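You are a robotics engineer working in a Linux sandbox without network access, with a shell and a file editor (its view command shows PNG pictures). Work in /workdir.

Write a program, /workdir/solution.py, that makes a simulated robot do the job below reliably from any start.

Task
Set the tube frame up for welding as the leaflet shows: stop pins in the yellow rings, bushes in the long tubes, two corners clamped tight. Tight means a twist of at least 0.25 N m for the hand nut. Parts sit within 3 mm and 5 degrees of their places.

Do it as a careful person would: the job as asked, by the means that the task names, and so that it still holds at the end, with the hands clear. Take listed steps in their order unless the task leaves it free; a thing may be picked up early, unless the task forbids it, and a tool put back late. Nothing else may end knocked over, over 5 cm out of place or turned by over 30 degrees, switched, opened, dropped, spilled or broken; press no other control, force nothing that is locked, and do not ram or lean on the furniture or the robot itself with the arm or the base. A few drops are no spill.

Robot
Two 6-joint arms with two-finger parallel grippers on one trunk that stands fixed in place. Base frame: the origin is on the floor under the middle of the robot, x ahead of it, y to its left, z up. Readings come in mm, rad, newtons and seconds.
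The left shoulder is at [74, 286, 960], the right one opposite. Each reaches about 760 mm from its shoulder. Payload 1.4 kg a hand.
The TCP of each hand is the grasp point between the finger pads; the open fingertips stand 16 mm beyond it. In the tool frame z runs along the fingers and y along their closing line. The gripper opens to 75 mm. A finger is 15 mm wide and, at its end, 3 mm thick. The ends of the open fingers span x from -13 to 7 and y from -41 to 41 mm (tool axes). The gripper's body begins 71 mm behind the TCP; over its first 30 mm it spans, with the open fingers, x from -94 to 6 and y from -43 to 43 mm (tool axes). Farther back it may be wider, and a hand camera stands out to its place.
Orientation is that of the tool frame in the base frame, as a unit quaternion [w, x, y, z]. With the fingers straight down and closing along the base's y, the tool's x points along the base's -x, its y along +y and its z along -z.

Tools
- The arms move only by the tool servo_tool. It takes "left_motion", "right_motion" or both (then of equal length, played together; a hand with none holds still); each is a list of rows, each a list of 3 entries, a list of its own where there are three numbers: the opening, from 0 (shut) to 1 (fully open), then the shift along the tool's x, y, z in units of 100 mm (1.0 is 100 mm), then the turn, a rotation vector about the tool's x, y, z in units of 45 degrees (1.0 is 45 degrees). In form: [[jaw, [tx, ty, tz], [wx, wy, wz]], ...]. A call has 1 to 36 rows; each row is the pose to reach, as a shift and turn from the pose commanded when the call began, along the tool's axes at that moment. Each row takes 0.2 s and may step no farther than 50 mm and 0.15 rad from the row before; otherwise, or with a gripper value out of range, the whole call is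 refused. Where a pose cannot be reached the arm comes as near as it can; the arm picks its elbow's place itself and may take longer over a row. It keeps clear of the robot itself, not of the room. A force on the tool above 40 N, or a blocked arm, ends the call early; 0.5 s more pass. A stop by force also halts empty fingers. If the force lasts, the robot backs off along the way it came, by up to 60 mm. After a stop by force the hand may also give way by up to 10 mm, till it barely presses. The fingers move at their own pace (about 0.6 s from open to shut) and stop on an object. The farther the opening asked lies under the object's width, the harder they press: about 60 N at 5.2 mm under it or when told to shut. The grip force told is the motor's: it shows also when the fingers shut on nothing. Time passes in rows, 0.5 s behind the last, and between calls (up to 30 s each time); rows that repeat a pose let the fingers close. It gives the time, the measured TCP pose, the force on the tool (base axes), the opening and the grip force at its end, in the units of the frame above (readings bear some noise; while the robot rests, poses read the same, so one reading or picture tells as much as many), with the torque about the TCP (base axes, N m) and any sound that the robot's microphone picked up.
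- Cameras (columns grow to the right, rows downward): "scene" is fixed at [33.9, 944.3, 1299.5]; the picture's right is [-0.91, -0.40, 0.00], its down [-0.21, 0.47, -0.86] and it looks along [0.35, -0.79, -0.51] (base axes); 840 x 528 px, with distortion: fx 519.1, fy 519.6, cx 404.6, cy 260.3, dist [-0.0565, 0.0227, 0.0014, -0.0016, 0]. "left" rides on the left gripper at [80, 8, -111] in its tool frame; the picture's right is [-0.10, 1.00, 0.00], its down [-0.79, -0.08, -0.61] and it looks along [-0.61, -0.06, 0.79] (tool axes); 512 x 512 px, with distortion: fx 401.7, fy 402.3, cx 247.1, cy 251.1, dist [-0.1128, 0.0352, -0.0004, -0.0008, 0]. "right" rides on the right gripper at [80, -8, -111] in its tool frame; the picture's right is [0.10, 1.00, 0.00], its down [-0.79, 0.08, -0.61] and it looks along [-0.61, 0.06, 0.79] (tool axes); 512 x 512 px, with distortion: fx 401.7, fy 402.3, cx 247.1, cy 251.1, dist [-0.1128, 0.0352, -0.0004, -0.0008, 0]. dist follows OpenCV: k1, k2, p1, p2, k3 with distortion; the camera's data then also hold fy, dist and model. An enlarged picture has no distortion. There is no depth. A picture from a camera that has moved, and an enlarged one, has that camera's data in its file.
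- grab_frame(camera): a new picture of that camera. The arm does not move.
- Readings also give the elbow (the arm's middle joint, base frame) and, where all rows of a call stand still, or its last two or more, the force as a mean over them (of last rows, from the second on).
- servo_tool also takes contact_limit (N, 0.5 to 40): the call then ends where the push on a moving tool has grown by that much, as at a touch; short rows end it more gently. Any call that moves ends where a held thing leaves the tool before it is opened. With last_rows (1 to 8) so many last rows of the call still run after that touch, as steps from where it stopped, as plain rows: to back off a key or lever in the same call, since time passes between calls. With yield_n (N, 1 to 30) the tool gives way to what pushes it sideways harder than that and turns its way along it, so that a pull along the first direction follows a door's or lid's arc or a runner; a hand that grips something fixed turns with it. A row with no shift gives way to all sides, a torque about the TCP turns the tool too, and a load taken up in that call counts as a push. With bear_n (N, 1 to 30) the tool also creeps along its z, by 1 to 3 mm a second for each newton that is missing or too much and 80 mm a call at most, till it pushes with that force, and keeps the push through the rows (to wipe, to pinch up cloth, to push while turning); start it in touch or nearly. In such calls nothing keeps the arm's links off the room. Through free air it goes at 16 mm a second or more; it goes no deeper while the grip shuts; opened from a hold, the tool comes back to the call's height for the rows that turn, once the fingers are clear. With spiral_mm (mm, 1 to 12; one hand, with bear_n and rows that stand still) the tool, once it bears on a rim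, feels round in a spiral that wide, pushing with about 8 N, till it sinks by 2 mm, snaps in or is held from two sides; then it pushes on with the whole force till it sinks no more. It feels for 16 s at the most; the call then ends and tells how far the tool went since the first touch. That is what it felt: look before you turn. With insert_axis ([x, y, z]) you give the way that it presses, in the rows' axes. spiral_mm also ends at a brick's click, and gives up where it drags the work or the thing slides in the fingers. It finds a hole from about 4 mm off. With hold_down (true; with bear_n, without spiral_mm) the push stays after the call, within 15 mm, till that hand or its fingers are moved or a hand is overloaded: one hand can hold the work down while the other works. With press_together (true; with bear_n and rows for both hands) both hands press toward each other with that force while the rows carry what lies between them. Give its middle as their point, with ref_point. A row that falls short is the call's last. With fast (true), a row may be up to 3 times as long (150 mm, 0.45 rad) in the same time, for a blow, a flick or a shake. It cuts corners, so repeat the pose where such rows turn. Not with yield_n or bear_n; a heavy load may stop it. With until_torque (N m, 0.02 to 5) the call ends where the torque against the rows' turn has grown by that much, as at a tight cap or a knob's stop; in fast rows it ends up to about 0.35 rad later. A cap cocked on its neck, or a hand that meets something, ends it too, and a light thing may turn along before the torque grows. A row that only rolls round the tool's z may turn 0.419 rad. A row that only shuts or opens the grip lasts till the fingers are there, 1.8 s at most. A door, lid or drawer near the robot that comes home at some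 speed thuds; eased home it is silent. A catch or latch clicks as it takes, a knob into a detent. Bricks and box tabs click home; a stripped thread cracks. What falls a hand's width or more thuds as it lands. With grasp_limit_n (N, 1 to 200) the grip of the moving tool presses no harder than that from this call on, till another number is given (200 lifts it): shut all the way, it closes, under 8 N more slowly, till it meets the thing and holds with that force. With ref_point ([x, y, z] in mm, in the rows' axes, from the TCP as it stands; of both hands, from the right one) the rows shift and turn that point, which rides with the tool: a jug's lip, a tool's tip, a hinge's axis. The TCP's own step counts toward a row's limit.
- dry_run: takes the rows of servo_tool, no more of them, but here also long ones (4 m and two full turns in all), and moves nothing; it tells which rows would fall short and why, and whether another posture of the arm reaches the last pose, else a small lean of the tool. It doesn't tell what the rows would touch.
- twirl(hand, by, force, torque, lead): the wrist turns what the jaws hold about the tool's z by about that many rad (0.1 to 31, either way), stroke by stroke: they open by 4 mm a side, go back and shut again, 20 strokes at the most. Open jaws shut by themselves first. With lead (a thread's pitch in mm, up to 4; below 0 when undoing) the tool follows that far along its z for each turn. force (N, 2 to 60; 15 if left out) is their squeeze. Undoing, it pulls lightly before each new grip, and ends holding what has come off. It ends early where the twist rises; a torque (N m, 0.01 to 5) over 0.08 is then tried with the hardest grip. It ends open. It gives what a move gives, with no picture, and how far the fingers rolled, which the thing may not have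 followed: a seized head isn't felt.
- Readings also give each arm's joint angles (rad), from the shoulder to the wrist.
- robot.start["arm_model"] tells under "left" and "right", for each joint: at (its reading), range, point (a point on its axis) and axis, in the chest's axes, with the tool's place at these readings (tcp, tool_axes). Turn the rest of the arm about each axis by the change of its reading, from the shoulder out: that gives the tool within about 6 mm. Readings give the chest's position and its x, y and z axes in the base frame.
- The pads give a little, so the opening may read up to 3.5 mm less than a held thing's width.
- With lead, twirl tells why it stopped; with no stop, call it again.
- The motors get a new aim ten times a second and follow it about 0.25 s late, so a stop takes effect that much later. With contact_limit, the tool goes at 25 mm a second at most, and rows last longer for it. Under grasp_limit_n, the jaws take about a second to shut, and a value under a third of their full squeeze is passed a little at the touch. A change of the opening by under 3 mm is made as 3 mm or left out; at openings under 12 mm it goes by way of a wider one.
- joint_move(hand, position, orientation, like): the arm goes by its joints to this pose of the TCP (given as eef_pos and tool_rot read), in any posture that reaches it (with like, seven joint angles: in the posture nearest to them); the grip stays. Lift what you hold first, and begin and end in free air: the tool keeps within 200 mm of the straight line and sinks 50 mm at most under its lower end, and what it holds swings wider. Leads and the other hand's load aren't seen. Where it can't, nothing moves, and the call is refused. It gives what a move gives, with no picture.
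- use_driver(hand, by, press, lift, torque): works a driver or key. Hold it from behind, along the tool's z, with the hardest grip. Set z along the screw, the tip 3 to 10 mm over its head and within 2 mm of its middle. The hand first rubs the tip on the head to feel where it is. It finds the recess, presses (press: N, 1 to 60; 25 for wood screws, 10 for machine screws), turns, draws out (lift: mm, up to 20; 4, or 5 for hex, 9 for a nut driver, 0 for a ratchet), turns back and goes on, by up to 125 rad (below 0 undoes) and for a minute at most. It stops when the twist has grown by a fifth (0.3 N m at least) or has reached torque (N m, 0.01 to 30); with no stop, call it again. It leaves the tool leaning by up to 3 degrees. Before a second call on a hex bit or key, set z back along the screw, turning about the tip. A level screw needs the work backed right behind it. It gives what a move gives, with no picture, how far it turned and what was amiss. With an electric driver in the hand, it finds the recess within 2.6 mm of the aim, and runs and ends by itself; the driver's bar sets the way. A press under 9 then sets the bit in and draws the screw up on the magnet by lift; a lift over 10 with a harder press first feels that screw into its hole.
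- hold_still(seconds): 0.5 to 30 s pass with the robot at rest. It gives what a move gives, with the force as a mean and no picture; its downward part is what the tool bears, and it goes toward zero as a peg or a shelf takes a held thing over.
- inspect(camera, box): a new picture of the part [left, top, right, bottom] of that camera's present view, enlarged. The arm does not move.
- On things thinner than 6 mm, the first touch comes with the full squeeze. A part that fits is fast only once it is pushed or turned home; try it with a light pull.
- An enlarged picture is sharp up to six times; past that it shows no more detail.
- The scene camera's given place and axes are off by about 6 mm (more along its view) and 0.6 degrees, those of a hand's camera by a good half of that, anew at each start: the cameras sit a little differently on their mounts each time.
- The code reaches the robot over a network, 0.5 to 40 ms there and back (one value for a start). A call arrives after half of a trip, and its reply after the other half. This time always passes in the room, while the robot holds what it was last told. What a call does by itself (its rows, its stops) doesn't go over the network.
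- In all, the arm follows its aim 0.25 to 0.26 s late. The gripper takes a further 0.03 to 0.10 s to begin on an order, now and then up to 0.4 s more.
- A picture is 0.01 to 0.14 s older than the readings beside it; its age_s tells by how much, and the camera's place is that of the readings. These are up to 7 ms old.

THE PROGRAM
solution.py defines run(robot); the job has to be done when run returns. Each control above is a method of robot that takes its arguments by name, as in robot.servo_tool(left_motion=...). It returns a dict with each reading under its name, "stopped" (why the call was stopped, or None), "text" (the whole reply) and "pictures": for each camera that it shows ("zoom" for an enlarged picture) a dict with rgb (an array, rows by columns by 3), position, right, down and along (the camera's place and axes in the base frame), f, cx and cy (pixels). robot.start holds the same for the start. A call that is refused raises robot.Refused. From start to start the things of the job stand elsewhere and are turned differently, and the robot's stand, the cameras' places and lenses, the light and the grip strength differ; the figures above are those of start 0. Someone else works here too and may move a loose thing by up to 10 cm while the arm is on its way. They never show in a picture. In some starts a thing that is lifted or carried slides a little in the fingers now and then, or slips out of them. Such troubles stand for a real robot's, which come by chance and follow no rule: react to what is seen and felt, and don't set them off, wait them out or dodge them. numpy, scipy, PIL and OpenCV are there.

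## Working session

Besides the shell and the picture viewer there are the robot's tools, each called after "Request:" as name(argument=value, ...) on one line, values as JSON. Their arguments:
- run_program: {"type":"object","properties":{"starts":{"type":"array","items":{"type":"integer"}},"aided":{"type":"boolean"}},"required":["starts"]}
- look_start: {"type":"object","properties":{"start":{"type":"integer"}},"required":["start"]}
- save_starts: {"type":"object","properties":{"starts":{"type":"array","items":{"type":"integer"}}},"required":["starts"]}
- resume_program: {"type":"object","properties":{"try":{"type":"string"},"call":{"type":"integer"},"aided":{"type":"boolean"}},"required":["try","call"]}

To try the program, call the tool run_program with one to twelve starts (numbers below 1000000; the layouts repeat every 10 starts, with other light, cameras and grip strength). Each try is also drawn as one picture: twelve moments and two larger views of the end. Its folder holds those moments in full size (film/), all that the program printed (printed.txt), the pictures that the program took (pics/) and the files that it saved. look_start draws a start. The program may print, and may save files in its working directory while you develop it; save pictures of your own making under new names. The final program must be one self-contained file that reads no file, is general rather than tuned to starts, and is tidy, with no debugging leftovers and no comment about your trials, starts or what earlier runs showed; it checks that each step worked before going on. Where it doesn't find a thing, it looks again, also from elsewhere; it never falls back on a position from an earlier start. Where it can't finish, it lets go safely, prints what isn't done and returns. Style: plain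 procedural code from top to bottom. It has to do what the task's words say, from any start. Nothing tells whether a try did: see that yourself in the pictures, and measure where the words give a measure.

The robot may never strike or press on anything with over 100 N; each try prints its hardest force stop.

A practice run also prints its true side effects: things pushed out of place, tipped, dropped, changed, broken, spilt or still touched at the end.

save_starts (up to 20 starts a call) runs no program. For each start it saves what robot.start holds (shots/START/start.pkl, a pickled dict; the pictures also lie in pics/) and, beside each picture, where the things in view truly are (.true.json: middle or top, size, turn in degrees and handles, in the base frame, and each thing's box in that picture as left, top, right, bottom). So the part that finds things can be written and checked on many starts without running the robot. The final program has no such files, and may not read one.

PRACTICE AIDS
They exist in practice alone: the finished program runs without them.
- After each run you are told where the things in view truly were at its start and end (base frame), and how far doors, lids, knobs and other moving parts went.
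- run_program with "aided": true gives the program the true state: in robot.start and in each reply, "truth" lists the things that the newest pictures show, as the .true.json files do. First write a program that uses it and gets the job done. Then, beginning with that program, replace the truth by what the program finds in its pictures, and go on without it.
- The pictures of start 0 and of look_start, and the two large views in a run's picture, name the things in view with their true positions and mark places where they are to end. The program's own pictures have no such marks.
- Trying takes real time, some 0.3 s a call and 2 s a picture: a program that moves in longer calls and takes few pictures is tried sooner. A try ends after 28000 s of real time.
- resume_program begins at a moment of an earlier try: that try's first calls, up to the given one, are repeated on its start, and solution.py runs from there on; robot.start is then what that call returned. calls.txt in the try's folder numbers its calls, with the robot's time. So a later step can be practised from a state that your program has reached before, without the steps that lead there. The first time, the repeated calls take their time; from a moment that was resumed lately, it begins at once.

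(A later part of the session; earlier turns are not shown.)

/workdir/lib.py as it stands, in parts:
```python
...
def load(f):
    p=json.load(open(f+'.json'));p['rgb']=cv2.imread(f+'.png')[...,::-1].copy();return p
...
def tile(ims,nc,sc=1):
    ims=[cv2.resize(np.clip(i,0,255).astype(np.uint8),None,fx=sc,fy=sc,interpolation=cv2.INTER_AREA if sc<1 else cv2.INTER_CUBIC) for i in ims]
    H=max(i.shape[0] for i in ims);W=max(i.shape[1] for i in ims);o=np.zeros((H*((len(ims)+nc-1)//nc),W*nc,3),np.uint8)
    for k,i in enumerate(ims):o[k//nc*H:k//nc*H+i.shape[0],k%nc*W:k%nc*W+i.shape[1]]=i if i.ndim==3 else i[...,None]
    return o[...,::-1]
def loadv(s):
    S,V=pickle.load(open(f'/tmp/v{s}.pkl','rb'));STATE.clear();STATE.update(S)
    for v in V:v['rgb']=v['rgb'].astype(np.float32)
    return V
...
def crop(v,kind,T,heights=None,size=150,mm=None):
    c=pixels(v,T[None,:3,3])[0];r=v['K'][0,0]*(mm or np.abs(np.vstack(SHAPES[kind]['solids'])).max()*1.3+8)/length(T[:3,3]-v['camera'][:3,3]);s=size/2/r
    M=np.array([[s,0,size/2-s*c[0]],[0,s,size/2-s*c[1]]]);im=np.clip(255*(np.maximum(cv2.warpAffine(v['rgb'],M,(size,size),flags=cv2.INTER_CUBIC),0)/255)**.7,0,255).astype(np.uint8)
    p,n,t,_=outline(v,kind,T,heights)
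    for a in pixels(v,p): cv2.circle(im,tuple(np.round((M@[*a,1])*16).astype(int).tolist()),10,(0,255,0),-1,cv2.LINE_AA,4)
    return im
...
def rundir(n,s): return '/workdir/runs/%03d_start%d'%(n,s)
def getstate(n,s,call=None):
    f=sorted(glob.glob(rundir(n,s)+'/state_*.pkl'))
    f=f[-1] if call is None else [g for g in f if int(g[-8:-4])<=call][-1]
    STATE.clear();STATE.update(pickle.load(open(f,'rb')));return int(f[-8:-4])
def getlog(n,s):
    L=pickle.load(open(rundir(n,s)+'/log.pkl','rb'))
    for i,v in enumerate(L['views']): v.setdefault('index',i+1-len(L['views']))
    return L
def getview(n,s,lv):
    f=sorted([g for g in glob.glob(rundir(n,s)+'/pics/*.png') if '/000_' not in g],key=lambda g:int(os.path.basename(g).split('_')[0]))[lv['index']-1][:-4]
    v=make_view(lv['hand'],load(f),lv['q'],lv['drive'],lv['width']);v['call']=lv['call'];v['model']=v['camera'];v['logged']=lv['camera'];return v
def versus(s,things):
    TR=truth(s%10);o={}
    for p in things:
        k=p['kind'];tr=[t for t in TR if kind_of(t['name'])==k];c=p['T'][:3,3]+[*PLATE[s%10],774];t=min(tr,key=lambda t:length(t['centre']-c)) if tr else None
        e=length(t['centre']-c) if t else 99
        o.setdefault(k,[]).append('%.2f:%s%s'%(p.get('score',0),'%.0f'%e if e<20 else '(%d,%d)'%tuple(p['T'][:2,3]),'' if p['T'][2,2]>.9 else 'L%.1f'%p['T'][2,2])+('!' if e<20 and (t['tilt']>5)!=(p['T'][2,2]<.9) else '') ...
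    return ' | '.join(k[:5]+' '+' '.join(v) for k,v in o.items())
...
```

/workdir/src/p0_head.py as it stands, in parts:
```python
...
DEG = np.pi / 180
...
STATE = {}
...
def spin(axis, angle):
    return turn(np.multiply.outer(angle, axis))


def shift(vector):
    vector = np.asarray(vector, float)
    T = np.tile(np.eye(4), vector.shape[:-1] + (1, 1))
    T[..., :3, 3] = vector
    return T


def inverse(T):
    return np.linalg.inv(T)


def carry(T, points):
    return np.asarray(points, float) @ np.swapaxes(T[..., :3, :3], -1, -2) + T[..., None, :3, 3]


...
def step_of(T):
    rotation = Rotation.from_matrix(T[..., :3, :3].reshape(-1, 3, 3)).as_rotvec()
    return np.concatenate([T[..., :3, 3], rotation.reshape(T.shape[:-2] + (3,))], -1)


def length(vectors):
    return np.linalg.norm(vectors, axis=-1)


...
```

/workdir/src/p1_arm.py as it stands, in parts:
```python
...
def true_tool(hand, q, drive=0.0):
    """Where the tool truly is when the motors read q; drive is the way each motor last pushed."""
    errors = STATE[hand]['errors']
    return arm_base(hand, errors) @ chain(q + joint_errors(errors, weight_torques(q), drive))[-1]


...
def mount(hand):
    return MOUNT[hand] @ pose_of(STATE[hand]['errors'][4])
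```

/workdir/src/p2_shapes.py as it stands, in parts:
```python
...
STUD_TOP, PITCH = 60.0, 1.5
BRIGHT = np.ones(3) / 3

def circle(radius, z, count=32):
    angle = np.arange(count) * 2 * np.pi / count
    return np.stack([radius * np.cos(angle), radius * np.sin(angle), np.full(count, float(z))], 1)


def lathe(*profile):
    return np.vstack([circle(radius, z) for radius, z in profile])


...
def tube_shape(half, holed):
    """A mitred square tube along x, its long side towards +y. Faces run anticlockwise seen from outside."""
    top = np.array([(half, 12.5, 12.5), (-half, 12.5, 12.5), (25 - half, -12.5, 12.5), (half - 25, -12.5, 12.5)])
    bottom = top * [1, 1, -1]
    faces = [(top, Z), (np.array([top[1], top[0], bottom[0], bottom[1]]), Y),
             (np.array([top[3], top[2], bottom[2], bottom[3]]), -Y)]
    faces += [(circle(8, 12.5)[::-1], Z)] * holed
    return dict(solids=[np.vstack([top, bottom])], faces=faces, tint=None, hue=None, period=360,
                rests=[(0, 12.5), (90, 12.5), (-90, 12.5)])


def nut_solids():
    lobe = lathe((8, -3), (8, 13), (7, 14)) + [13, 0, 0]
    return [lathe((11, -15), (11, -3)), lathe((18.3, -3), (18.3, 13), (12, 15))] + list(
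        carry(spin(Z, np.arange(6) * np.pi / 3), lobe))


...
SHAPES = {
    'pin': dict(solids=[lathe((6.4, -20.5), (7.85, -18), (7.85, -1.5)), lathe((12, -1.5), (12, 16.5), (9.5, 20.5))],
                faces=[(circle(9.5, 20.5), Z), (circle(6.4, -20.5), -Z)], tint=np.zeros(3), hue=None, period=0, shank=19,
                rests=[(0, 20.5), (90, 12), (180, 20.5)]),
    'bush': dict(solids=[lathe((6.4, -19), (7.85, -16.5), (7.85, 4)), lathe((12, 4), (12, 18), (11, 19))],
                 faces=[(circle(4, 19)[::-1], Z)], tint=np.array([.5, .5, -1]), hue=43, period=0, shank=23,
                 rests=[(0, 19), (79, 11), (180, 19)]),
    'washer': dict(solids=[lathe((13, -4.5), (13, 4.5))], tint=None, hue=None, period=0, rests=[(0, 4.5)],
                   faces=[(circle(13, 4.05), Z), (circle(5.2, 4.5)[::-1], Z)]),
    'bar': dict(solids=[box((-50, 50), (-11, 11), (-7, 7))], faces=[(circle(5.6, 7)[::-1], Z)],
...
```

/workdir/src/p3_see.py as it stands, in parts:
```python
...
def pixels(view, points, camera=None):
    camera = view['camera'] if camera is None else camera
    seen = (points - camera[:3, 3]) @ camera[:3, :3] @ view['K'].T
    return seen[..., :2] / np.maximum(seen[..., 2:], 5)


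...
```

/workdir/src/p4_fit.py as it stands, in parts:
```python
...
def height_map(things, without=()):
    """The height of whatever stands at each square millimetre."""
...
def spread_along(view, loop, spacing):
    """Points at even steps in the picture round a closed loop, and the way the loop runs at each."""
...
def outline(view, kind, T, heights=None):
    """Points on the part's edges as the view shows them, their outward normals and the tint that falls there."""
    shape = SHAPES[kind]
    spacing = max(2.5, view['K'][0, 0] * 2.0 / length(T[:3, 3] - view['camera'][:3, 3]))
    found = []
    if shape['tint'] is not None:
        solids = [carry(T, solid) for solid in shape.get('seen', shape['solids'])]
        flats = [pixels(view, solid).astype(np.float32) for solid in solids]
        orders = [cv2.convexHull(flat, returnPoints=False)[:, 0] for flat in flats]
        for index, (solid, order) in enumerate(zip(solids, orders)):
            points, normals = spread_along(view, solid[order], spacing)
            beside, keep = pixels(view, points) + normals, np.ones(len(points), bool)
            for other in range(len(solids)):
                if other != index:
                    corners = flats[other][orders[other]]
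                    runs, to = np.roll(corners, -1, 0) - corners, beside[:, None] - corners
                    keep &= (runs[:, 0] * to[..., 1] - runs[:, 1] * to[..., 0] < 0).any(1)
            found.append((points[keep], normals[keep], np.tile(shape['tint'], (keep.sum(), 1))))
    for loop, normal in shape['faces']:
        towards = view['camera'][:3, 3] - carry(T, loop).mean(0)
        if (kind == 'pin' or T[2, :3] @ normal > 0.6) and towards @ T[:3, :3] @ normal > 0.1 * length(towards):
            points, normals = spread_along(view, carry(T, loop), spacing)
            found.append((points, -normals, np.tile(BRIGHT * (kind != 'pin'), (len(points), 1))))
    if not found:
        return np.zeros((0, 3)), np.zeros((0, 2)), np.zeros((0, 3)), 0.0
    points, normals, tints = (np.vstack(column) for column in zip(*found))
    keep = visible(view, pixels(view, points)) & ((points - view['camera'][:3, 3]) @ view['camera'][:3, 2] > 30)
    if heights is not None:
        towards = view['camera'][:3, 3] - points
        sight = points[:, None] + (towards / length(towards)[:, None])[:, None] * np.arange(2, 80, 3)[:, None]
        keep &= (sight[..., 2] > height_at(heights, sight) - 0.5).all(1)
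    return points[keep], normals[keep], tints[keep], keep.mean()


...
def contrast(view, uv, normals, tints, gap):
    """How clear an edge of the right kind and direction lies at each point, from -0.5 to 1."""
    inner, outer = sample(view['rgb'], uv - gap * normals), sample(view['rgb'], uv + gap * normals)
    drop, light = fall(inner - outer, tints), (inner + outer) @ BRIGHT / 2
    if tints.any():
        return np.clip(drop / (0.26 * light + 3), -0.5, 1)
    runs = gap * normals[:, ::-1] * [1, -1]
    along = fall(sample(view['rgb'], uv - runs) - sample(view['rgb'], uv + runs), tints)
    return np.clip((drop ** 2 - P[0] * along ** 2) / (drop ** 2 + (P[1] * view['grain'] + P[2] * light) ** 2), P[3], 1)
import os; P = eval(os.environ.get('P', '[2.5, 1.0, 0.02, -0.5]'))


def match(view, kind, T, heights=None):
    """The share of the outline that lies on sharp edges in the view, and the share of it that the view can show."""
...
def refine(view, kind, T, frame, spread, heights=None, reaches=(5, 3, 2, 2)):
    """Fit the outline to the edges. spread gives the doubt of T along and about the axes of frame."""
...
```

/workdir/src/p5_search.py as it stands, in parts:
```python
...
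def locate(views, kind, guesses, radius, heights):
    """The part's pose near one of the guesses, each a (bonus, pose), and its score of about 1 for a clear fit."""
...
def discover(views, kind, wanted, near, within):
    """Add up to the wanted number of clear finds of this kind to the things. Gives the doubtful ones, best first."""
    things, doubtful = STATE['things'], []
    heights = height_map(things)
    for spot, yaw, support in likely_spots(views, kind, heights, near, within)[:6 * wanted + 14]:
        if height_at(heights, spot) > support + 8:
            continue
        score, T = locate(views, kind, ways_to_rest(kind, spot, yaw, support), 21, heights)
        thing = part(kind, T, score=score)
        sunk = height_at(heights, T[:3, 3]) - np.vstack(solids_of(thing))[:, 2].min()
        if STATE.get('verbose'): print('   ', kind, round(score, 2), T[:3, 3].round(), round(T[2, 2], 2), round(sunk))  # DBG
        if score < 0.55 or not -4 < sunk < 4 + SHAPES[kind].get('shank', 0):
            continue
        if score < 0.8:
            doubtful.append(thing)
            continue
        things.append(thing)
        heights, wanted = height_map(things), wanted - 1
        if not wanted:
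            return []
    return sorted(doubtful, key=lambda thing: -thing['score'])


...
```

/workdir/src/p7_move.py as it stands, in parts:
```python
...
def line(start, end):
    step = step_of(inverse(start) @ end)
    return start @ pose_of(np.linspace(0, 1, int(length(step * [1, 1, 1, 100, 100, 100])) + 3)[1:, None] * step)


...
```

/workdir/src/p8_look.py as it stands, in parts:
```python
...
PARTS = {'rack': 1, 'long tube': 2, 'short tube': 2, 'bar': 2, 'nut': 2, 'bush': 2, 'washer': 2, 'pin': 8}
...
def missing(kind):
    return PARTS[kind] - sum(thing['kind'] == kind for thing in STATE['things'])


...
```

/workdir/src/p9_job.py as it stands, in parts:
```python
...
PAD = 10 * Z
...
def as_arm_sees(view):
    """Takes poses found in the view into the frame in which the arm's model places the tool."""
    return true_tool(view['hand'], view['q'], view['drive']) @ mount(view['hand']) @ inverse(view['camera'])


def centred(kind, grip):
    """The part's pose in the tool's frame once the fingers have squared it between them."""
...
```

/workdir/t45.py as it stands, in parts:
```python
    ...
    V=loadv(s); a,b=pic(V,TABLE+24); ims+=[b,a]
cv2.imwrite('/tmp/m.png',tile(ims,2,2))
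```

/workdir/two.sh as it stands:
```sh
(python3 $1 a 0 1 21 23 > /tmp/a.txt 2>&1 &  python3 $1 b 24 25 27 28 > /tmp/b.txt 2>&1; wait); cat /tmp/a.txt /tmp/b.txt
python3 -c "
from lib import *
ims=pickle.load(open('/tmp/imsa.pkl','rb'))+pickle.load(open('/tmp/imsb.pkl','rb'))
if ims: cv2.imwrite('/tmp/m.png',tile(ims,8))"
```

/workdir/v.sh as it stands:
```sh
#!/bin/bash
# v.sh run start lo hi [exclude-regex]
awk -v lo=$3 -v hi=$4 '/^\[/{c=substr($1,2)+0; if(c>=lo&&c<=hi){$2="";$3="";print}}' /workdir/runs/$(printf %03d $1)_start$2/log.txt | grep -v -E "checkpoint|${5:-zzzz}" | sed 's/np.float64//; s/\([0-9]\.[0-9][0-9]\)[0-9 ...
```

```bash
cd /workdir; python3 - <<'E'
p='/workdir/src/p4_fit.py'; s=open(p).read()
s=s.replace('''    return np.clip((drop ** 2 - P[0] * along ** 2) / (drop ** 2 + (P[1] * view['grain'] + P[2] * light) ** 2), P[3], 1)
import os; P = eval(os.environ.get('P', '[2.5, 1.0, 0.02, -0.5]'))
''','''    return np.clip((1.15 * drop ** 2 - 1.8 * along ** 2) / (drop ** 2 + (view['grain'] + 0.01 * light + 0.1) ** 2), -0.4, 1.1)
''').replace(", from -0.5 to 1.",": about 1 for a clear one.")
open(p,'w').write(s)
E
for s in 21 23 24 25 27 28; do echo == $s; grep -c "left the tool" runs/018_start$s/log.txt;  ./v.sh 18 $s 0 9999 'trim|sight' 200 | awk '/MOVE/{k=$3; if(k=="long"||k=="short")k=k"t"; f=1} / grip /{if(f&&k!="pin"){sub(/.*\)\) /,"");print k,$0}; f=0}' | tr '\n' ';' | cut -c1-900; echo; done; grep -h -E "REPLY" runs/018_*/log.txt | cut -d' ' -f4- | sed 's/[0-9]\+/N/g' | cut -c1-170 | sort | uniq -c | sort -rn | head -20
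```

```text
== 21
0
longt [-0.41 0.17 0.14 -0. -0.22 -0.12];longt [-0.97 0.15 0.43 0.08 -0.15 0.06];shortt [ 0.31 0.09 -0.07 0. -0. -0.02];shortt [-1.01 0.04 0.59 0.01 -0.45 0.46];shortt [-0.49 0.2 0.14 0.02 -0.04 0.01];bush [ 0.12 0.44 0.37 -0.24 0.18 0. ];bush [-0.13 0.5 0.29 -0.05 0.36 0.02];bush [-0.18 0.29 0.21 0.09 0.65 -0.06];bar [-0.09 0.32 0.1 0.06 0.03 -0.33];bar [ 0.56 0.3 -1.38 -0.13 -0.05 -0.03];washer [ 0.34 0.1 -1.07 -0.01 -2.08 -0.01];washer [-0.42 0.16 0.11 0.09 0.59 -0.01];nut [-1.34 0.51 1.18 0.05 2.19 -0.03];nut [-1.79 0.44 1.73 0.16 1.6 -0.26];

== 23
0
longt [ 0.41 0.34 -0.21 0.01 -0.78 0.16];longt [ 0.04 0.17 0.76 -0.02 -0.13 0. ];shortt [-0.76 0.41 0.21 0.05 -0.3 0.26];bush [-1.16 -0.22 0.5 0.08 0.73 -0.08];

== 24
2
longt [ 0.05 0.15 2.82 -0.03 -1.51 -0.01];longt [ 0.07 0.13 0.71 0.03 -0.18 0.01];shortt [-0.14 0.23 0.84 -0.04 -0.05 -0.18];shortt [ 0.3 0.03 0.29 -0.01 -0.24 0.02];shortt [-0.33 0. 0.04 0.02 0.1 -0.11];bush [-1.51 -0.04 0.72 0.35 -0. 0.06];bush [-0.72 -0.11 0.37 0.09 0.11 -0.1 ];bar [-0.63 -0.03 0.12 -0.17 -0.1 -0.27];bar [-0.35 -0.09 0.35 -0.09 0.02 -0.13];washer [-0.02 -0.18 0.04 0.03 -0.38 -0.02];washer [-0.66 0.29 -0.29 -0.02 0.18 0.02];nut [-1.18 0. -0.16 -0.06 2.56 0.06];nut [-0.95 0.11 -0.08 -0.15 2.48 0.12];nut [-0.97 -0.09 -0.23 -0.06 2.48 0.06];nut [-1.07 0.11 0.21 -0.1 2.27 0.07];nut [-1.03 0.02 -0.05 -0. 2.51 -0.01];

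== 25
2
longt [-0.11 0.06 0.36 0.03 0.08 0.08];shortt [-0.81 -0.01 -0.23 0.03 -0.59 0.19];shortt [-0.87 0.05 1.68 -0.02 -0.75 0.09];shortt [-0.64 0.15 -0.53 0.02 -0.04 -0.01];bush [-0.51 0.4 -0.3 -0.22 0.66 0.16];bar [ 0.13 0.09 -0.62 0.04 0.08 0.19];bar [-0.28 0.1 0.05 -0.01 0.09 -0.03];washer [-3.08 0.55 11.06 -0.03 23.88 0. ];

== 27
0

== 28
2
longt [-0.02 -0.01 0.46 -0.02 0.1 0. ];longt [ 0.49 -0.06 1.01 -0.07 -0.01 -0.18];longt [-0.08 -0.14 0.44 -0.04 -0.36 -0.11];shortt [ 0.36 0.01 -0.17 -0.07 -0.44 -0.17];bush [-0.21 0.22 0.86 0.1 0.42 0.01];

      4 REPLY right joints allow a turn about the tool's z of: [N.N, -N.N] | stops so far: N, the hardest at N N | stopped in row N (right hand): the force on the tool passed its
      2 REPLY right joints allow a turn about the tool's z of: [N.N, -N.N] | stopped in row N (right hand): the torque grew by the amount asked; the commanded pose is now the mea
      2 REPLY right joints allow a turn about the tool's z of: [N.N, -N.N] | stopped in row N (right hand): the held thing left the tool; the commanded pose is now the measured o
      2 REPLY right hand out of reach, approached as far as the arm can: row N (row N: joint N at its end (N is at the shoulder); short by N.N mm and N.N rad) | right joints allo
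      1 REPLY left joints allow a turn about the tool's z of: [N.N, -N.N] | stopped in row N (left hand): the held thing left the tool; the commanded pose is now the measured one
```

```bash
cd /workdir; cat > t46.py <<'E'
from lib import *
import re
def cases(n,s):
    L=getlog(n,s); lines=open(rundir(n,s)+'/log.txt').read().split('\n'); out=[]; cur=None
    for l in lines:
        m=re.match(r'\[(\d+) \S+ \S+\] +(\S+) (.*)',l)
        if not m: continue
        c,tag,rest=int(m[1]),m[2],m[3]
        if tag=='MOVE': cur=dict(s=s,move=c,kind=rest.split(' [')[0],xy=np.array(rest.split('[')[1].split(']')[0].split(),float),grips=[],hand='left' if ' left ' in rest else 'right',desc=rest.split('] ')[-1][:22]); out.append(cur)
        elif cur and tag=='seen': cur['seen']=c
        elif cur and tag=='closed': cur['closed']=c
        elif cur and tag=='grip': cur['grips'].append(c)
    return L,[o for o in out if o['grips'] and 'closed' in o]
D=[]
for s in (21,23,24,25,27,28):
    L,C=cases(18,s)
    for o in C:
        getstate(18,s,o['move']); k=o['kind']; hand=o['hand']
        thing=min([t for t in STATE['things'] if t['kind']==k],key=lambda t:length(t['T'][:2,3]-o['xy']))
        lv=[v for v in L['views'] if v['call']==o['seen']][0]; v=getview(18,s,lv); v['camera']=v['logged']
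        H=height_map(STATE['things'],[thing]); sc,T=locate([v],k,[(0,thing['T'])],9,H)
        mv=[m for m in L['moves'] if m['call']==o['closed']][0]
        tool=true_tool(hand,mv['read'],np.tanh((mv['commands'][-1]-mv['read'])/.003))
        g=inverse(tool)@as_arm_sees(v)@T
        if SHAPES[k]['period']==0 and abs(T[2,2])>.9: g=g@spin(Z,np.arctan2(-g[1,0],g[1,1]))
        if k=='nut': g=max([g@spin(Z,a*60*DEG) for a in range(6)],key=lambda a:a[1,1])
        g=centred(k,g); W=[]
        for c in o['grips'][:3]:
            w=getview(18,s,[x for x in L['views'] if x['call']==c][0]); w['camera']=w['logged']; w['rgb']=w['rgb'].astype(np.uint8); W.append(w)
        D.append(dict(o,grip=g,views=W,mount=mount(hand),score=sc,things=[t for t in STATE['things'] if t is not thing],floor=STATE['floor']))
pickle.dump(D,open('/tmp/held.pkl','wb')); print(len(D), sorted(round(d['score'],2) for d in D if d['kind']=='pin'))
E
python3 t46.py
cat > t47.py <<'E'
from lib import *
D=pickle.load(open('/tmp/held.pkl','rb')); ims=[]
for d in D:
    if d['kind'] not in sys.argv[1:]: continue
    STATE['floor']=d['floor']; H=height_map(d['things']); k=d['kind']; line=''
    for j,v in enumerate(d['views']):
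        v['rgb']=v['rgb'].astype(np.float32); tool=v['camera']@inverse(d['mount']); T=tool@d['grip']; fr=tool@shift(PAD)
        fit=refine(v,k,T,fr,[1,.25,1,.002,.004,.003],H,(5,3,2,2)); e=step_of(inverse(fr)@fit@inverse(T)@fr)/[1,1,1,DEG,DEG,DEG]
        line+=' | %.2f>%.2f %s'%(match(v,k,T,H)[0],match(v,k,fit,H)[0],np.array2string(e[[0,1,2,4]],precision=1))
        if j==0 and (match(v,k,fit,H)[0]<.6 or length(e[:3])>2 or k!='pin'):
            im=crop(v,k,fit,H,size=200,mm=30); cv2.putText(im,'%d/%d'%(d['s'],d['move']),(2,12),0,.45,(255,255,0)); ims.append(im)
    print(d['s'],d['move'],k,line.replace('  ',' '))
if ims: cv2.imwrite('/tmp/m.png',tile(ims,6))
E
python3 t47.py pin
```

```text
92 [np.float64(0.5), np.float64(0.6), np.float64(0.75), np.float64(0.75), np.float64(0.76), np.float64(0.78), np.float64(0.8), np.float64(0.81), np.float64(0.82), np.float64(0.84), np.float64(0.85), np.float64(0.86), np.float64(0.87), np.float64(0.87), np.float64(0.87), np.float64(0.87), np.float64(0.87), np.float64(0.87), np.float64(0.89), np.float64(0.89), np.float64(0.89), np.float64(0.89), np.float64(0.89), np.float64(0.9), np.float64(0.9), np.float64(0.91), np.float64(0.91), np.float64(0.91), np.float64(0.91), np.float64(0.92), np.float64(0.92), np.float64(0.93), np.float64(0.94), np.float64(0.94), np.float64(0.94), np.float64(0.94), np.float64(0.94), np.float64(0.94), np.float64(0.95), np.float64(0.95), np.float64(0.96), np.float64(0.96), np.float64(0.96), np.float64(0.97), np.float64(0.98)]
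21 107 pin  | 0.77>0.80 [-0.  0.3 -0.5 0. ]
21 125 pin  | 0.60>0.82 [-0.1 0.3 -0.9 0.1]
21 171 pin  | 0.82>0.86 [-0.1 0.3 0.2 0.1]
21 188 pin  | 0.71>0.81 [ 0.2 0.2 -0.8 0.1]
21 215 pin  | 0.67>0.79 [-0.5 0.4 -0.5 0. ]
21 240 pin  | 0.96>0.99 [ 0.4 0.4 -0.4 -0.1]
21 257 pin  | 0.97>0.99 [-0.3 0.3 0.7 0.1]
21 273 pin  | 0.95>1.09 [ 1.8 0.3 -2.5 0.1]
23 137 pin  | 1.00>0.99 [-0.2 -0.3 0.7 0. ]
23 160 pin  | 0.96>0.97 [ 0.2 -0.3 0.2 -0. ]
23 177 pin  | 0.66>0.73 [-0.7 -0.2 0.2 -0.1] | 0.68>0.43 [ 0.7 0.4 -0.5 0. ]
23 207 pin  | 0.39>0.98 [ 0.8 -0.1 2.1 -0.2]
24 112 pin  | 0.11>0.91 [ 1.2 0.1 2.4 -0. ]
24 130 pin  | 0.81>0.92 [ 0.4 0.  0.5 -0. ]
24 148 pin  | 0.79>0.79 [-0.5 -0.1 0.8 0. ] | 0.96>0.95 [-0.2 -0.1 0.3 0.1]
24 183 pin  | 0.98>0.98 [ 0.1 -0.2 -0.2 -0. ]
24 208 pin  | 0.98>0.99 [-0.9 0.2 2.  0. ] | 0.85>0.85 [-0.1 0.  0.1 -0.1] | 0.85>0.90 [ 0.2 -0.  1.1 0. ]
24 254 pin  | 0.85>0.91 [ 0.3 -0.2 -0.2 -0.1]
24 279 pin  | 0.84>0.78 [-1. -0.2 1.4 -0.1]
24 302 pin  | 0.59>0.73 [-1.2 -0.  0.7 0.1] | 0.64>0.78 [-1.2 0.  0.7 0. ] | 0.63>0.77 [-0.7 -0.  1.3 -0.1]
24 419 pin  | 0.31>0.77 [-1.4 -0.1 -0.2 0.1] | 0.26>0.81 [-1.3 -0.1 -0.5 0. ] | 0.29>0.77 [-1.2 -0. -0.5 0. ]
24 537 pin  | 0.58>0.80 [ 0.4 -0.  0.6 0. ]
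25 121 pin  | 0.91>0.98 [ 0.4 0.2 0.4 -0.2]
25 144 pin  | 0.87>0.92 [0. 0.2 0.7 0.1]
25 163 pin  | 0.97>0.99 [-0.4 0.1 0.2 -0.1]
25 184 pin  | 0.71>0.74 [-0.1 0.2 -0.6 -0.1]
25 206 pin  | 0.71>0.95 [-0.5 0.2 -0.4 -0.1]
25 225 pin  | 0.82>0.95 [-0.6 0.1 -0.8 -0.1]
25 271 pin  | 0.74>0.85 [ 0.4 0.1 0.4 -0. ]
25 291 pin  | 0.89>0.96 [-0.3 0.3 -0.5 -0. ]
27 114 pin  | 0.92>0.93 [-0.4 0.  0.7 0. ]
27 132 pin  | 0.87>0.85 [0.1 0. 0.3 0.1]
27 154 pin  | 0.31>0.94 [-1.5 0.  0. -0.1]
27 175 pin  | 0.83>0.81 [-0.2 0.1 0.2 -0.1]
27 194 pin  | 0.62>0.84 [-0.8 0. -0.4 0. ] | 0.60>0.86 [-0.9 -0. -0.2 0.1] | 0.50>0.79 [-0.8 -0. -0.3 0. ]
28 161 pin  | 0.99>1.00 [-0.3 0.  0.3 -0.1]
28 177 pin  | 1.01>1.05 [ 0.2 0.1 0.4 -0. ]
28 196 pin  | 0.76>0.79 [-0.5 -0.1 0.1 0. ] | 0.95>0.93 [-0.5 -0.1 0.3 0. ] | 0.92>0.96 [-0.4 -0.  0.  0.1]
28 315 pin  | 0.41>0.81 [-0.9 -0. -0.5 0.1]
28 356 pin  | 0.72>0.96 [-0.5 0.2 -0.5 -0.1]
28 377 pin  | 0.87>0.84 [ 0.2 0.2 -0.8 -0.1] | 0.00>0.00 [-0. 0. -0. -0.] | 0.41>0.42 [ 0.4 0.1 -0.9 0. ]
28 509 pin  | 0.80>0.69 [-0.1 -0.1 -0.6 -0.2]
28 525 pin  | 0.73>0.74 [ 1. -0.1 -1.2 0. ]
28 613 pin  | 0.73>0.79 [ 0.6 0.4 -1.1 -0.2]
28 639 pin  | 0.48>0.89 [-1.8 -0.  4.2 -0. ] | 0.74>0.85 [-1.3 -0.1 3.4 -0.1]
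```

```bash
cd /workdir; python3 t47.py nut washer bush bar
```

```text
21 1604 bush  | 0.87>0.95 [0.1 0.4 0.3 0. ]
21 1623 bush  | 0.89>0.92 [0. 0.5 0.1 0. ] | 0.92>0.95 [ 0.  0.4 -0.  0. ] | 0.91>0.94 [ 0.1 0.4 -0.1 0.1]
21 1734 bush  | 0.80>0.81 [-0.1 0.3 0.2 0.1]
21 1757 bar  | 0.96>0.96 [-0.  0.2 0. -0. ]
21 1782 bar  | 0.95>0.99 [ 0.6 0.2 -1.5 -0.1]
21 1811 washer  | 0.17>0.17 [ 0.8 0.2 -1.6 -0.1]
21 1832 washer  | 0.29>0.33 [-0.7 0.2 0.4 0.1]
21 1854 nut  | 0.76>0.87 [-2.  0.3 1.8 0.1] | 0.81>0.96 [-1.9 0.6 1.7 0.1]
21 1875 nut  | 0.55>0.90 [-2.1 0.5 2.3 0.1] | 0.54>0.83 [-2.5 0.4 2.8 0.1] | 0.53>0.82 [-2.6 0.4 3.1 0.1]
23 287 bush  | 0.66>0.88 [-0.9 -0.2 0.3 -0. ]
24 1110 bush  | 0.75>0.97 [-1.3 0.  0.5 -0. ]
24 1131 bush  | 0.60>0.69 [-0.8 -0.1 0.5 0. ]
24 1152 bar  | 0.98>1.00 [-0.6 -0.1 0.1 -0. ]
24 1172 bar  | 0.99>1.00 [-0.4 -0.1 0.4 0. ]
24 1201 washer  | 0.44>0.44 [-0.2 -0.2 0.2 -0. ]
24 1225 washer  | 0.41>0.94 [-0.8 0.2 -0.1 0.1]
24 1242 nut  | 0.54>0.54 [ 0.1 -0.1 -0.3 -0. ] | 0.58>0.63 [ 0.3 -0.1 -0.9 -0.1] | 0.57>0.57 [ 0.1 -0.1 -0.3 -0. ]
24 1347 nut  | 0.58>0.57 [ 0.9 -0. -1. -0. ] | 0.68>0.67 [ 1.1 -0. -1.2 -0.1] | 0.62>0.65 [ 1.2 0.1 -0.7 -0. ]
24 1462 nut  | 0.55>0.54 [ 0.6 -0.1 -1. -0.1] | 0.60>0.65 [ 0.7 0.5 -0.5 0. ] | 0.42>0.50 [ 0.4 0.4 -0.1 -0. ]
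24 1578 nut  | 0.55>0.53 [ 0.9 -0.1 -1.1 -0.1] | 0.64>0.66 [ 0.9 0.3 -0.7 0. ] | 0.69>0.65 [ 0.9 0.1 -0.7 -0. ]
24 1703 nut  | 0.52>0.53 [ 0.4 -0.1 -0.7 -0.1] | 0.63>0.64 [ 0.8 0.3 -0.8 0. ] | 0.67>0.66 [ 1.  0.1 -1. -0. ]
25 398 bush  | 0.68>0.87 [-0.5 0.4 -0.4 0.1]
25 419 bar  | 0.99>0.99 [ 0.1 0.1 -0.6 0.1] | 0.98>0.99 [ 0.  0.1 -0.5 0.1] | 0.98>0.99 [ 0.1 0.1 -0.4 0.1]
25 457 bar  | 0.99>1.00 [-0.3 0.1 0.1 0. ]
25 474 washer  | -0.06>-0.01 [-0.4 -0.1 0.1 0. ] | -0.31>-0.31 [ 0.  0.2 -0.1 0. ] | -0.16>-0.11 [ 0.7 0.1 -1.8 -0.1]
28 1034 bush  | 0.92>0.95 [0.2 0.1 0.3 0.1]
```

View /tmp/m.png

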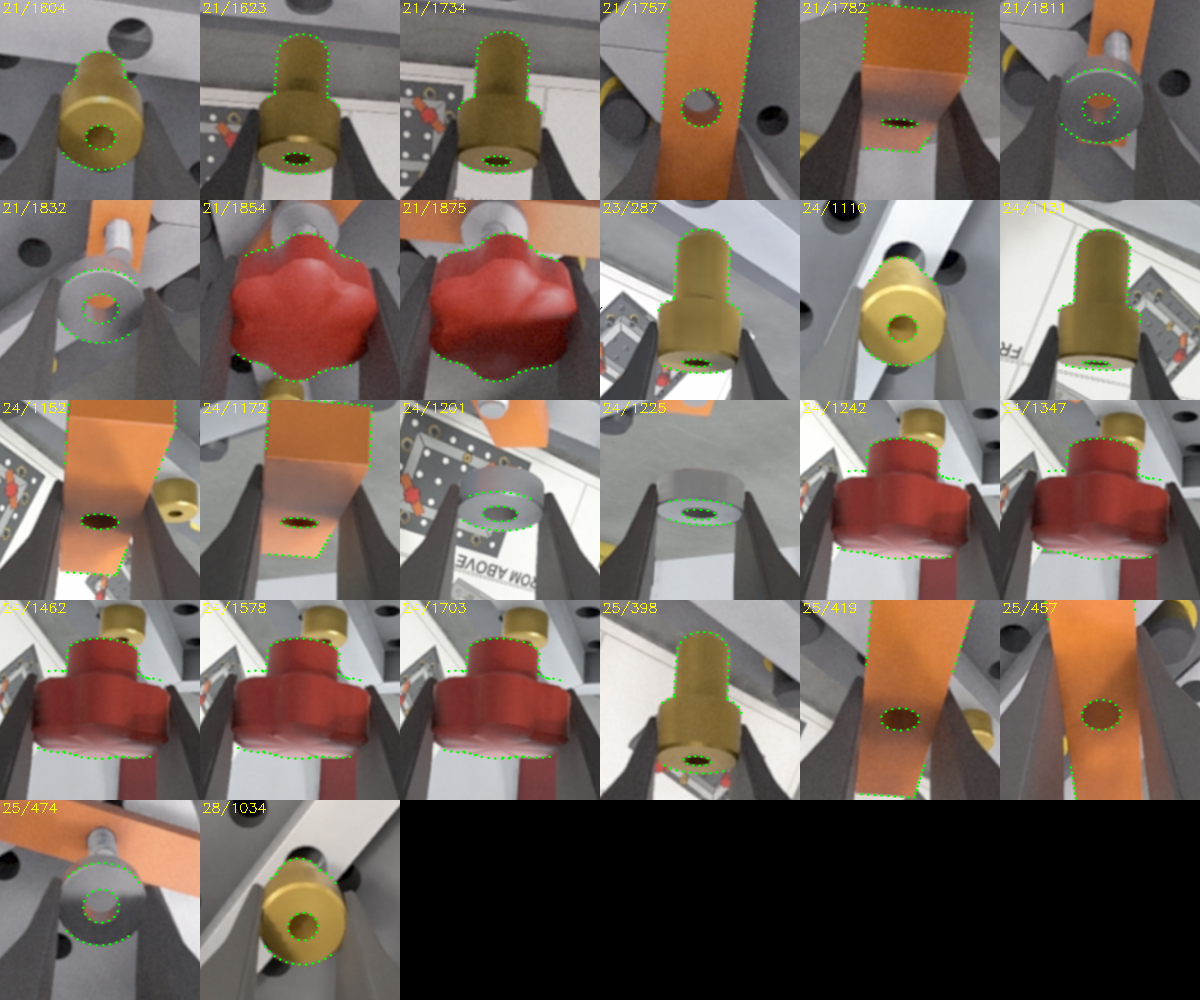

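```bash
cd /workdir; cat > t48.py <<'E'
from lib import *
D=pickle.load(open('/tmp/held.pkl','rb')); ims=[]
for d in D:
    if (d['s'],d['move']) not in ((21,1854),(24,1242)): continue
    v=d['views'][0]; v['rgb']=v['rgb'].astype(np.float32); tool=v['camera']@inverse(d['mount']); T=tool@d['grip']
    ims.append(crop(v,'nut',T,None,size=560,mm=26))
cv2.imwrite('/tmp/m.png',tile(ims,2))
E
python3 t48.py; grep -h -A8 '"hand nut"' shots/*/pics/000_scene.true.json | head -12 | tr -d '\n '
```

```text
(no output)
```

View /tmp/m.png

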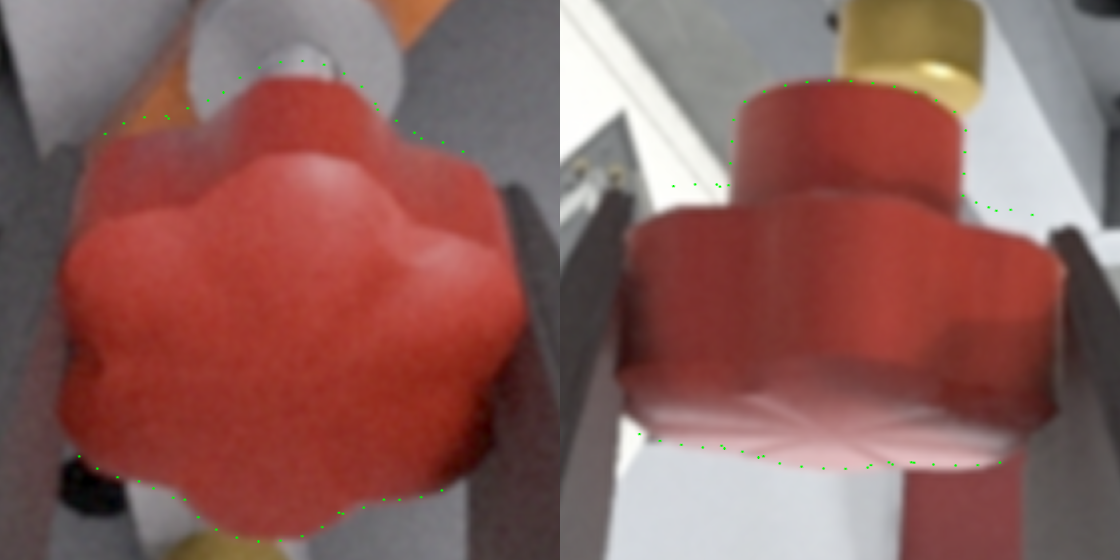

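```bash
cd /workdir; python3 - <<'E'
p='/workdir/src/p2_shapes.py'; s=open(p).read()
s=s.replace('''    lobe = lathe((8, -3), (8, 13), (7, 14)) + [13, 0, 0]
    return [lathe((11, -15), (11, -3)), lathe((18.3, -3), (18.3, 13), (12, 15))] + list(''','''    lobe = lathe((8, -0.8), (8, 13), (7, 14)) + [13, 0, 0]
    return [lathe((11, -15), (11, -1)), lathe((18.3, -1), (18.3, 13), (12, 15))] + list(''')
s=s.replace("'washer': dict(solids=[lathe((13, -4.5), (13, 4.5))], tint=None,","'washer': dict(solids=[lathe((13, -4.05), (13, 4.05))], tint=STEEL,")
s=s.replace("faces=[(circle(13, 4.05), Z), (circle(5.2, 4.5)[::-1], Z)]","faces=[(circle(13, 4.05), Z), (circle(5.2, 4.5)[::-1], Z)]")
s=s.replace("tint=np.zeros(3)","tint=STEEL").replace("BRIGHT = np.ones(3) / 3","BRIGHT, STEEL = np.ones(3) / 3, np.zeros(3)")
s=s.replace("faces=faces, tint=None,","faces=faces, tint=STEEL,")
open(p,'w').write(s)
p='/workdir/src/p4_fit.py'; s=open(p).read()
a=s.index("    if shape['tint'] is not None:"); b=s.index("    points, normals, tints = (np.vstack")
s=s[:a]+'''    solids = [carry(T, solid) for solid in shape.get('seen', shape['solids'])]
    flats = [pixels(view, solid).astype(np.float32) for solid in solids]
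    orders = [cv2.convexHull(flat, returnPoints=False)[:, 0] for flat in flats]
    for index, (solid, order) in enumerate(zip(solids, orders)):
        points, normals = spread_along(view, solid[order], spacing)
        beside, keep = pixels(view, points) + normals, np.ones(len(points), bool)
        for other in range(len(solids)):
            if other != index:
                corners = flats[other][orders[other]]
                runs, to = np.roll(corners, -1, 0) - corners, beside[:, None] - corners
                keep &= (runs[:, 0] * to[..., 1] - runs[:, 1] * to[..., 0] < 0).any(1)
        found.append((points[keep], normals[keep], np.tile(shape['tint'], (keep.sum(), 1))))
    for loop, normal in shape['faces']:
        towards = view['camera'][:3, 3] - carry(T, loop).mean(0)
        if towards @ T[:3, :3] @ normal > 0.1 * length(towards):
            points, normals = spread_along(view, carry(T, loop), spacing)
            found.append((points, -normals, np.tile(BRIGHT * shape['tint'].any(), (len(points), 1))))
'''+s[b:]
open(p,'w').write(s)
E
python3 t47.py nut washer 'long tube' 'short tube' | cut -c1-110
cat > t49.py <<'E'
from lib import *
for s in map(int,sys.argv[2:]):
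    V=loadv(s); STATE['things']=STATE['things'][:1]; t0=time.time(); D={}
    for rep in range(1):
        for k in PARTS:
            if missing(k): D[k]=discover(V,k,missing(k),np.zeros(3),np.inf)
    print(s,versus(s,[t for t in STATE['things'] if t['kind'] in('long tube','short tube','washer','pin','nut')]),'%.0fs'%(time.time()-t0),'DOUBT',versus(s,sum(D.values(),[])))
pickle.dump([],open('/tmp/ims%s.pkl'%sys.argv[1],'wb'))
E
sed -i 's/\[:6 \* wanted + 14\]/[:70 if kind == '"'pin'"' else 20]/' src/p5_search.py; bash two.sh t49.py
```

```text
21 1518 long tube  | 0.93>0.96 [-0.3 0.2 0.1 -0.1]
21 1534 long tube  | 1.05>1.06 [-0.9 0.1 0.3 -0.1]
21 1550 short tube  | 0.96>0.98 [ 0.3 0.1 -0.  0. ]
21 1570 short tube  | 0.85>0.89 [-0.8 0.2 0.8 -0.1]
21 1587 short tube  | 0.95>0.94 [-0.4 0.2 0.2 0. ]
21 1811 washer  | 0.71>0.73 [ 0.1 0.4 -0.4 -0. ]
21 1832 washer  | 0.75>0.80 [-0.8 0.2 0.7 0. ]
21 1854 nut  | 0.89>0.90 [-0.2 0.2 0.1 0. ] | 0.97>0.97 [ 0.4 0.5 -0.7 0. ]
21 1875 nut  | 0.89>0.90 [-0.1 0.3 0.2 0. ] | 0.79>0.85 [-0.6 0.2 1.1 0.1] | 0.74>0.83 [-0.6 0.2 1.  0.1]
23 228 long tube  | 0.76>0.85 [ 0.  0.4 0.6 -0. ]
23 251 long tube  | 0.88>0.95 [ 0.  0.2 0.9 -0.1]
23 270 short tube  | 0.75>1.08 [-1.3 0.4 0.7 -0. ]
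24 1012 long tube  | 0.36>0.86 [-0.  0.2 3.5 -0.2]
24 1031 long tube  | 0.95>1.02 [ 0.1 0.1 0.7 -0.1]
24 1055 short tube  | 0.96>1.01 [-0.  0.2 0.6 -0. ]
24 1072 short tube  | 0.95>0.93 [-1.1 -0.1 0.7 -0.5]
24 1091 short tube  | 1.01>1.01 [-0.5 -0.1 -0. -0.1]
24 1201 washer  | 0.86>0.86 [ 0.4 -0.2 -0.7 -0.2]
24 1225 washer  | 0.76>0.97 [ 0.1 0. -1.1 -0.2]
24 1242 nut  | 0.71>0.72 [ 0.1 -0. -0.2 -0.2] | 0.75>0.80 [ 0.3 -0.1 -0.6 -0.1] | 0.74>0.74 [ 0.2 -0. -0.5 -0.
24 1347 nut  | 0.74>0.74 [ 1. -0. -1. -0.2] | 0.82>0.82 [ 1.1 -0.1 -1.2 -0.2] | 0.78>0.84 [ 1.2 0.2 -0.7 0.1]
24 1462 nut  | 0.72>0.72 [ 0.8 -0. -1. -0.2] | 0.77>0.79 [ 0.8 0.5 -0.6 -0. ] | 0.62>0.66 [0.3 0.4 0.1 0. ]
24 1578 nut  | 0.71>0.71 [ 0.7 -0. -0.5 -0.2] | 0.77>0.82 [ 0.9 0.4 -0.6 0. ] | 0.84>0.82 [ 0.9 0. -0.6 -0.1]
24 1703 nut  | 0.70>0.71 [ 0.5 -0.1 -0.6 -0.2] | 0.81>0.82 [ 0.7 0.3 -0.7 0.1] | 0.84>0.83 [ 1.  0.1 -0.8 0. ]
25 311 long tube  | 0.86>0.92 [-0.2 0.1 0.4 0.1]
25 345 short tube  | 1.06>1.07 [-0.6 0.  0.3 -0. ]
25 361 short tube  | 0.97>0.94 [-0.7 0.1 1.4 -0.3]
25 378 short tube  | 0.93>0.90 [-0.7 0.1 -0.6 -0.1]
25 474 washer  | 0.89>0.96 [-0.1 0. -0.3 0. ] | 1.02>1.00 [-0.6 0.  0.6 0. ] | 0.86>0.84 [-0.6 0.1 0.4 0.1]
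28 954 long tube  | 0.99>1.02 [-0. -0.  0.5 0.1]
28 977 long tube  | 0.97>1.05 [ 0.5 -0.1 1. -0.1]
28 995 long tube  | 0.83>0.90 [-0.3 -0.1 0.8 -0. ]
28 1014 short tube  | 0.87>0.94 [ 0.5 0. -0.1 -0.3]
0 long  0.99:2 0.96:0 | short 0.94:1 0.94:2 | nut 0.97:(-177,-263) 0.97:(-156,-401) | washe 0.92:2 1.01:(27,-409) | pin 0.99:1 0.93:1 0.94:1 0.96:2 0.89:2 0.90:0 0.92:2L-0.0 0.83:1L-0.0 20s DOUBT 
1 long  0.99:0 1.02:1 | short 0.90:1 0.95:2 | nut 0.95:(-148,-196) 0.97:(-154,-268) | washe 0.98:1 1.01:(-19,-205) | pin 0.91:1 0.97:1 0.99:1 0.94:1 0.92:1 0.87:1 0.93:1 36s DOUBT pin 0.76:1L0.0
21 long  1.03:1 0.94:0 | short 1.00:0 0.90:1 | nut 0.96:(-149,-197) 0.97:(-154,-269) | washe 0.96:1 0.97:(-19,-204) | pin 1.04:0 1.01:1 0.95:1 0.89:0 0.95:1 0.99:1 0.87:1 38s DOUBT pin 0.69:1L0.0 0.66:2L0.0
23 long  1.01:1 1.01:2 | short 0.94:1 0.99:1 | nut 0.97:(-156,-183) 0.97:(-132,-400) | washe 0.82:(-184,-306) 1.00:1 | pin 0.92:1 0.94:1 0.93:3 0.88:1L0.0 0.92:1 0.93:0 0.82:1 40s DOUBT pin 0.78:1L0.0 0.68:(394,218)L0.0 0.59:(-160,-349)L-0.0
24 long  1.00:1 1.06:1 | short 1.01:1 0.98:1 | nut 0.97:(31,-213) 0.97:(-114,-477) | washe 1.04:1 0.99:(-112,-294) | pin 0.92:0 0.84:1 0.90:0 0.97:0 0.92:1 0.97:0 0.90:2 0.89:0 21s DOUBT 
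25 long  1.02:1 1.03:1 | short 1.02:1 1.01:1 | nut 0.97:(-17,-469) 0.97:(-154,-46) | washe 0.99:1 1.00:(-35,-314) | pin 0.94:2 0.96:2 0.99:0 1.03:0 1.03:1 0.88:1 0.83:0 0.95:1 25s DOUBT 
27 long  1.04:1 1.03:0 | short 0.92:1 0.99:1 | nut 0.97:(-84,-514) 0.97:(-185,-286) | washe 0.99:1 0.93:(244,-328) | pin 0.99:1 0.96:1 0.91:1 0.97:0 0.96:0 1.00:0 0.93:0 0.88:0 21s DOUBT 
28 long  0.99:1 0.94:1 | short 0.88:1 0.98:1 | nut 0.97:(-163,-150) 0.97:(-192,-335) | washe 1.06:0 | pin 0.90:0 0.81:0 0.97:1 0.95:1 0.95:1 0.86:1 0.93:0 0.89:1 27s DOUBT bush 0.79:1 0.56:(396,-557)L0.2 0.56:(396,-557)L0.2 0.56:(396,-557)L0.2 | washe 0.69:(-101,105) 0.67:(303,-295) 0.65:(-111,-356)
```

```bash
cd /workdir; cat > t50.py <<'E'
from lib import *
for s in (23,27,28):
    L=getlog(18,s); getstate(18,s)
    for i,m in enumerate(L['moves']):
        if m['stopped'] and 'force' in m['stopped']:
            print(s,m['call'],m['hand'],m['held'],m['stopped'][:150])
            for mm in L['moves'][i-1:i+1]:
                T=true_tool(mm['hand'],np.vstack([mm['before'],mm['commands'][[len(mm['commands'])//2,-1]],mm['read']]))
                print('   rows',len(mm['commands']),'from/mid/to/read',*[t[:3,3].round() for t in T],'lean %.0f'%np.degrees(np.arccos(-T[-1,2,2])),'q',(mm['read']/DEG).round(),'F',mm['force'])
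E
python3 t50.py; ./v.sh 18 23 306 330 'trim' 130; ./v.sh 18 28 121 135 'trim' 130;  ./v.sh 18 28 1058 1100 'trim' 130
```

```text
23 309 right None stopped in row 4 (right hand): the force on the tool passed its limit at 40 N (the readings are from after the stop); the commanded pose is now the me
   rows 14 from/mid/to/read [ 73.   1. 110.] [ 228. -218.   67.] [ 270. -379.   47.] [ 274. -377.   57.] lean 49 q [ 2. 77. 25. 25. 90.  1.] F [-7.4, -0.4, 0.7]
   rows 11 from/mid/to/read [ 270. -379.   47.] [ 260. -379.   39.] [ 262. -379.   82.] [ 250. -376.   13.] lean 41 q [ 2. 78. 28. 28. 90.  1.] F [4.5, 0.2, 0.6]
27 302 right pin stopped in row 17 (right hand): the force on the tool passed its limit at 40 N (the readings are from after the stop); the commanded pose is now the m
   rows 6 from/mid/to/read [104. 116.  61.] [104. 116.  94.] [103. 116. 101.] [101. 115.  90.] lean 4 q [ 34.  54.  51.  72.  94. -53.] F [-0.9, -1.5, -2.1]
   rows 20 from/mid/to/read [103. 116. 101.] [ 194. -138.   56.] [ 158. -308.    6.] [ 246. -236.   38.] lean 20 q [ -15.   72.   28.   68.   73. -102.] F [-12.2, 3.2, 2.5]
28 1061 right None stopped in row 11 (right hand): the force on the tool passed its limit at 40 N (the readings are from after the stop); the commanded pose is now the m
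   rows 18 from/mid/to/read [-71.   6.  98.] [ 155. -265.   48.] [ 266. -497.   44.] [ 264. -494.   44.] lean 50 q [-9. 73. 36. 18. 82. -6.] F [-6.1, 1.5, -0.5]
   rows 11 from/mid/to/read [ 266. -497.   44.] [ 274. -501.   34.] [ 264. -500.    7.] [ 260. -497.   -2.] lean 46 q [-9. 82. 27. 22. 84. -5.] F [4.3, 0.3, -2.0]
28 1062 right None stopped in row 9 (right hand): the force on the tool passed its limit at 40 N (the readings are from after the stop); the commanded pose is now the me
   rows 11 from/mid/to/read [ 266. -497.   44.] [ 274. -501.   34.] [ 264. -500.    7.] [ 260. -497.   -2.] lean 46 q [-9. 82. 27. 22. 84. -5.] F [4.3, 0.3, -2.0]
   rows 11 from/mid/to/read [ 260. -497.   -2.] [ 256. -496.   27.] [ 243. -494.   16.] [ 225. -490.  -15.] lean 37 q [-9. 80. 29. 31. 84. -5.] F [8.3, -1.4, -1.2]
[306 sight [-0.04 -0.46 0.19 0.05 0.02 -0.07]
[306 PUT bush 0.94 [-0. -0. 0.] [ 1.1 1.13 -1.04]
[306 MOVE bush [ 275.87 -376.87] [-75.15 -0.8 ] right 4.5 [47/0>47/0 gaps [8, 8]]
[308 seen bush 0.07 [-0. -0. 0.] [ 8.01 -0.63 -0.15]
[308 MISHAP a bush is not where it was
[309 REPLY | stops so far: 1, the hardest at 40 N | stopped in row 4 (right hand): the force on the tool passed its limit at 40 N 
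[309 Traceback (most recent call last):
[121 sight [-0.37 -0.08 0.1 0.09 0.04 -0.04]
[121 MOVE pin [-167.11 -274.69] [ -50. -150.] right 0.1 [0/0>0/0 gaps [8, 8]]
[125 seen pin 0.86 [ 0. -0. -0.] [ 1.68 -0.04 -0.76]
[129 closed 22.8 [-0.72 -0.39 -0.23 0.23 -0.04 -0.3 ]
[130 REPLY | stopped in row 6 (right hand): the held thing left the tool; the commanded pose is now the measured one
[130 MISHAP the right arm stopped: stopped in row 6 (right hand): the held thing left the tool; the commanded pose is now the meas
[1058 sight [-0.35 -0.67 -0.24 -0.02 -0.03 0.02]
[1058 PUT bush 0.89 [-0. -0. 0.] [-0.82 0.06 -1. ]
[1058 MOVE bush [ 273.51 -498.13] [72.28 0.02] right 4.0 [50/0>50/0 gaps [8, 8]]
[1060 seen bush 0.45 [ 0. 0. -0.] [10.02 -0.7 1.08]
[1061 REPLY | stops so far: 1, the hardest at 40 N | stopped in row 11 (right hand): the force on the tool passed its limit at 40 
[1061 MISHAP the right arm stopped: stopped in row 11 (right hand): the force on the tool passed its limit at 40 N (the readings a
[1062 REPLY | stops so far: 2, the hardest at 40 N | stopped in row 9 (right hand): the force on the tool passed its limit at 40 N
[1062 Traceback (most recent call last):
```

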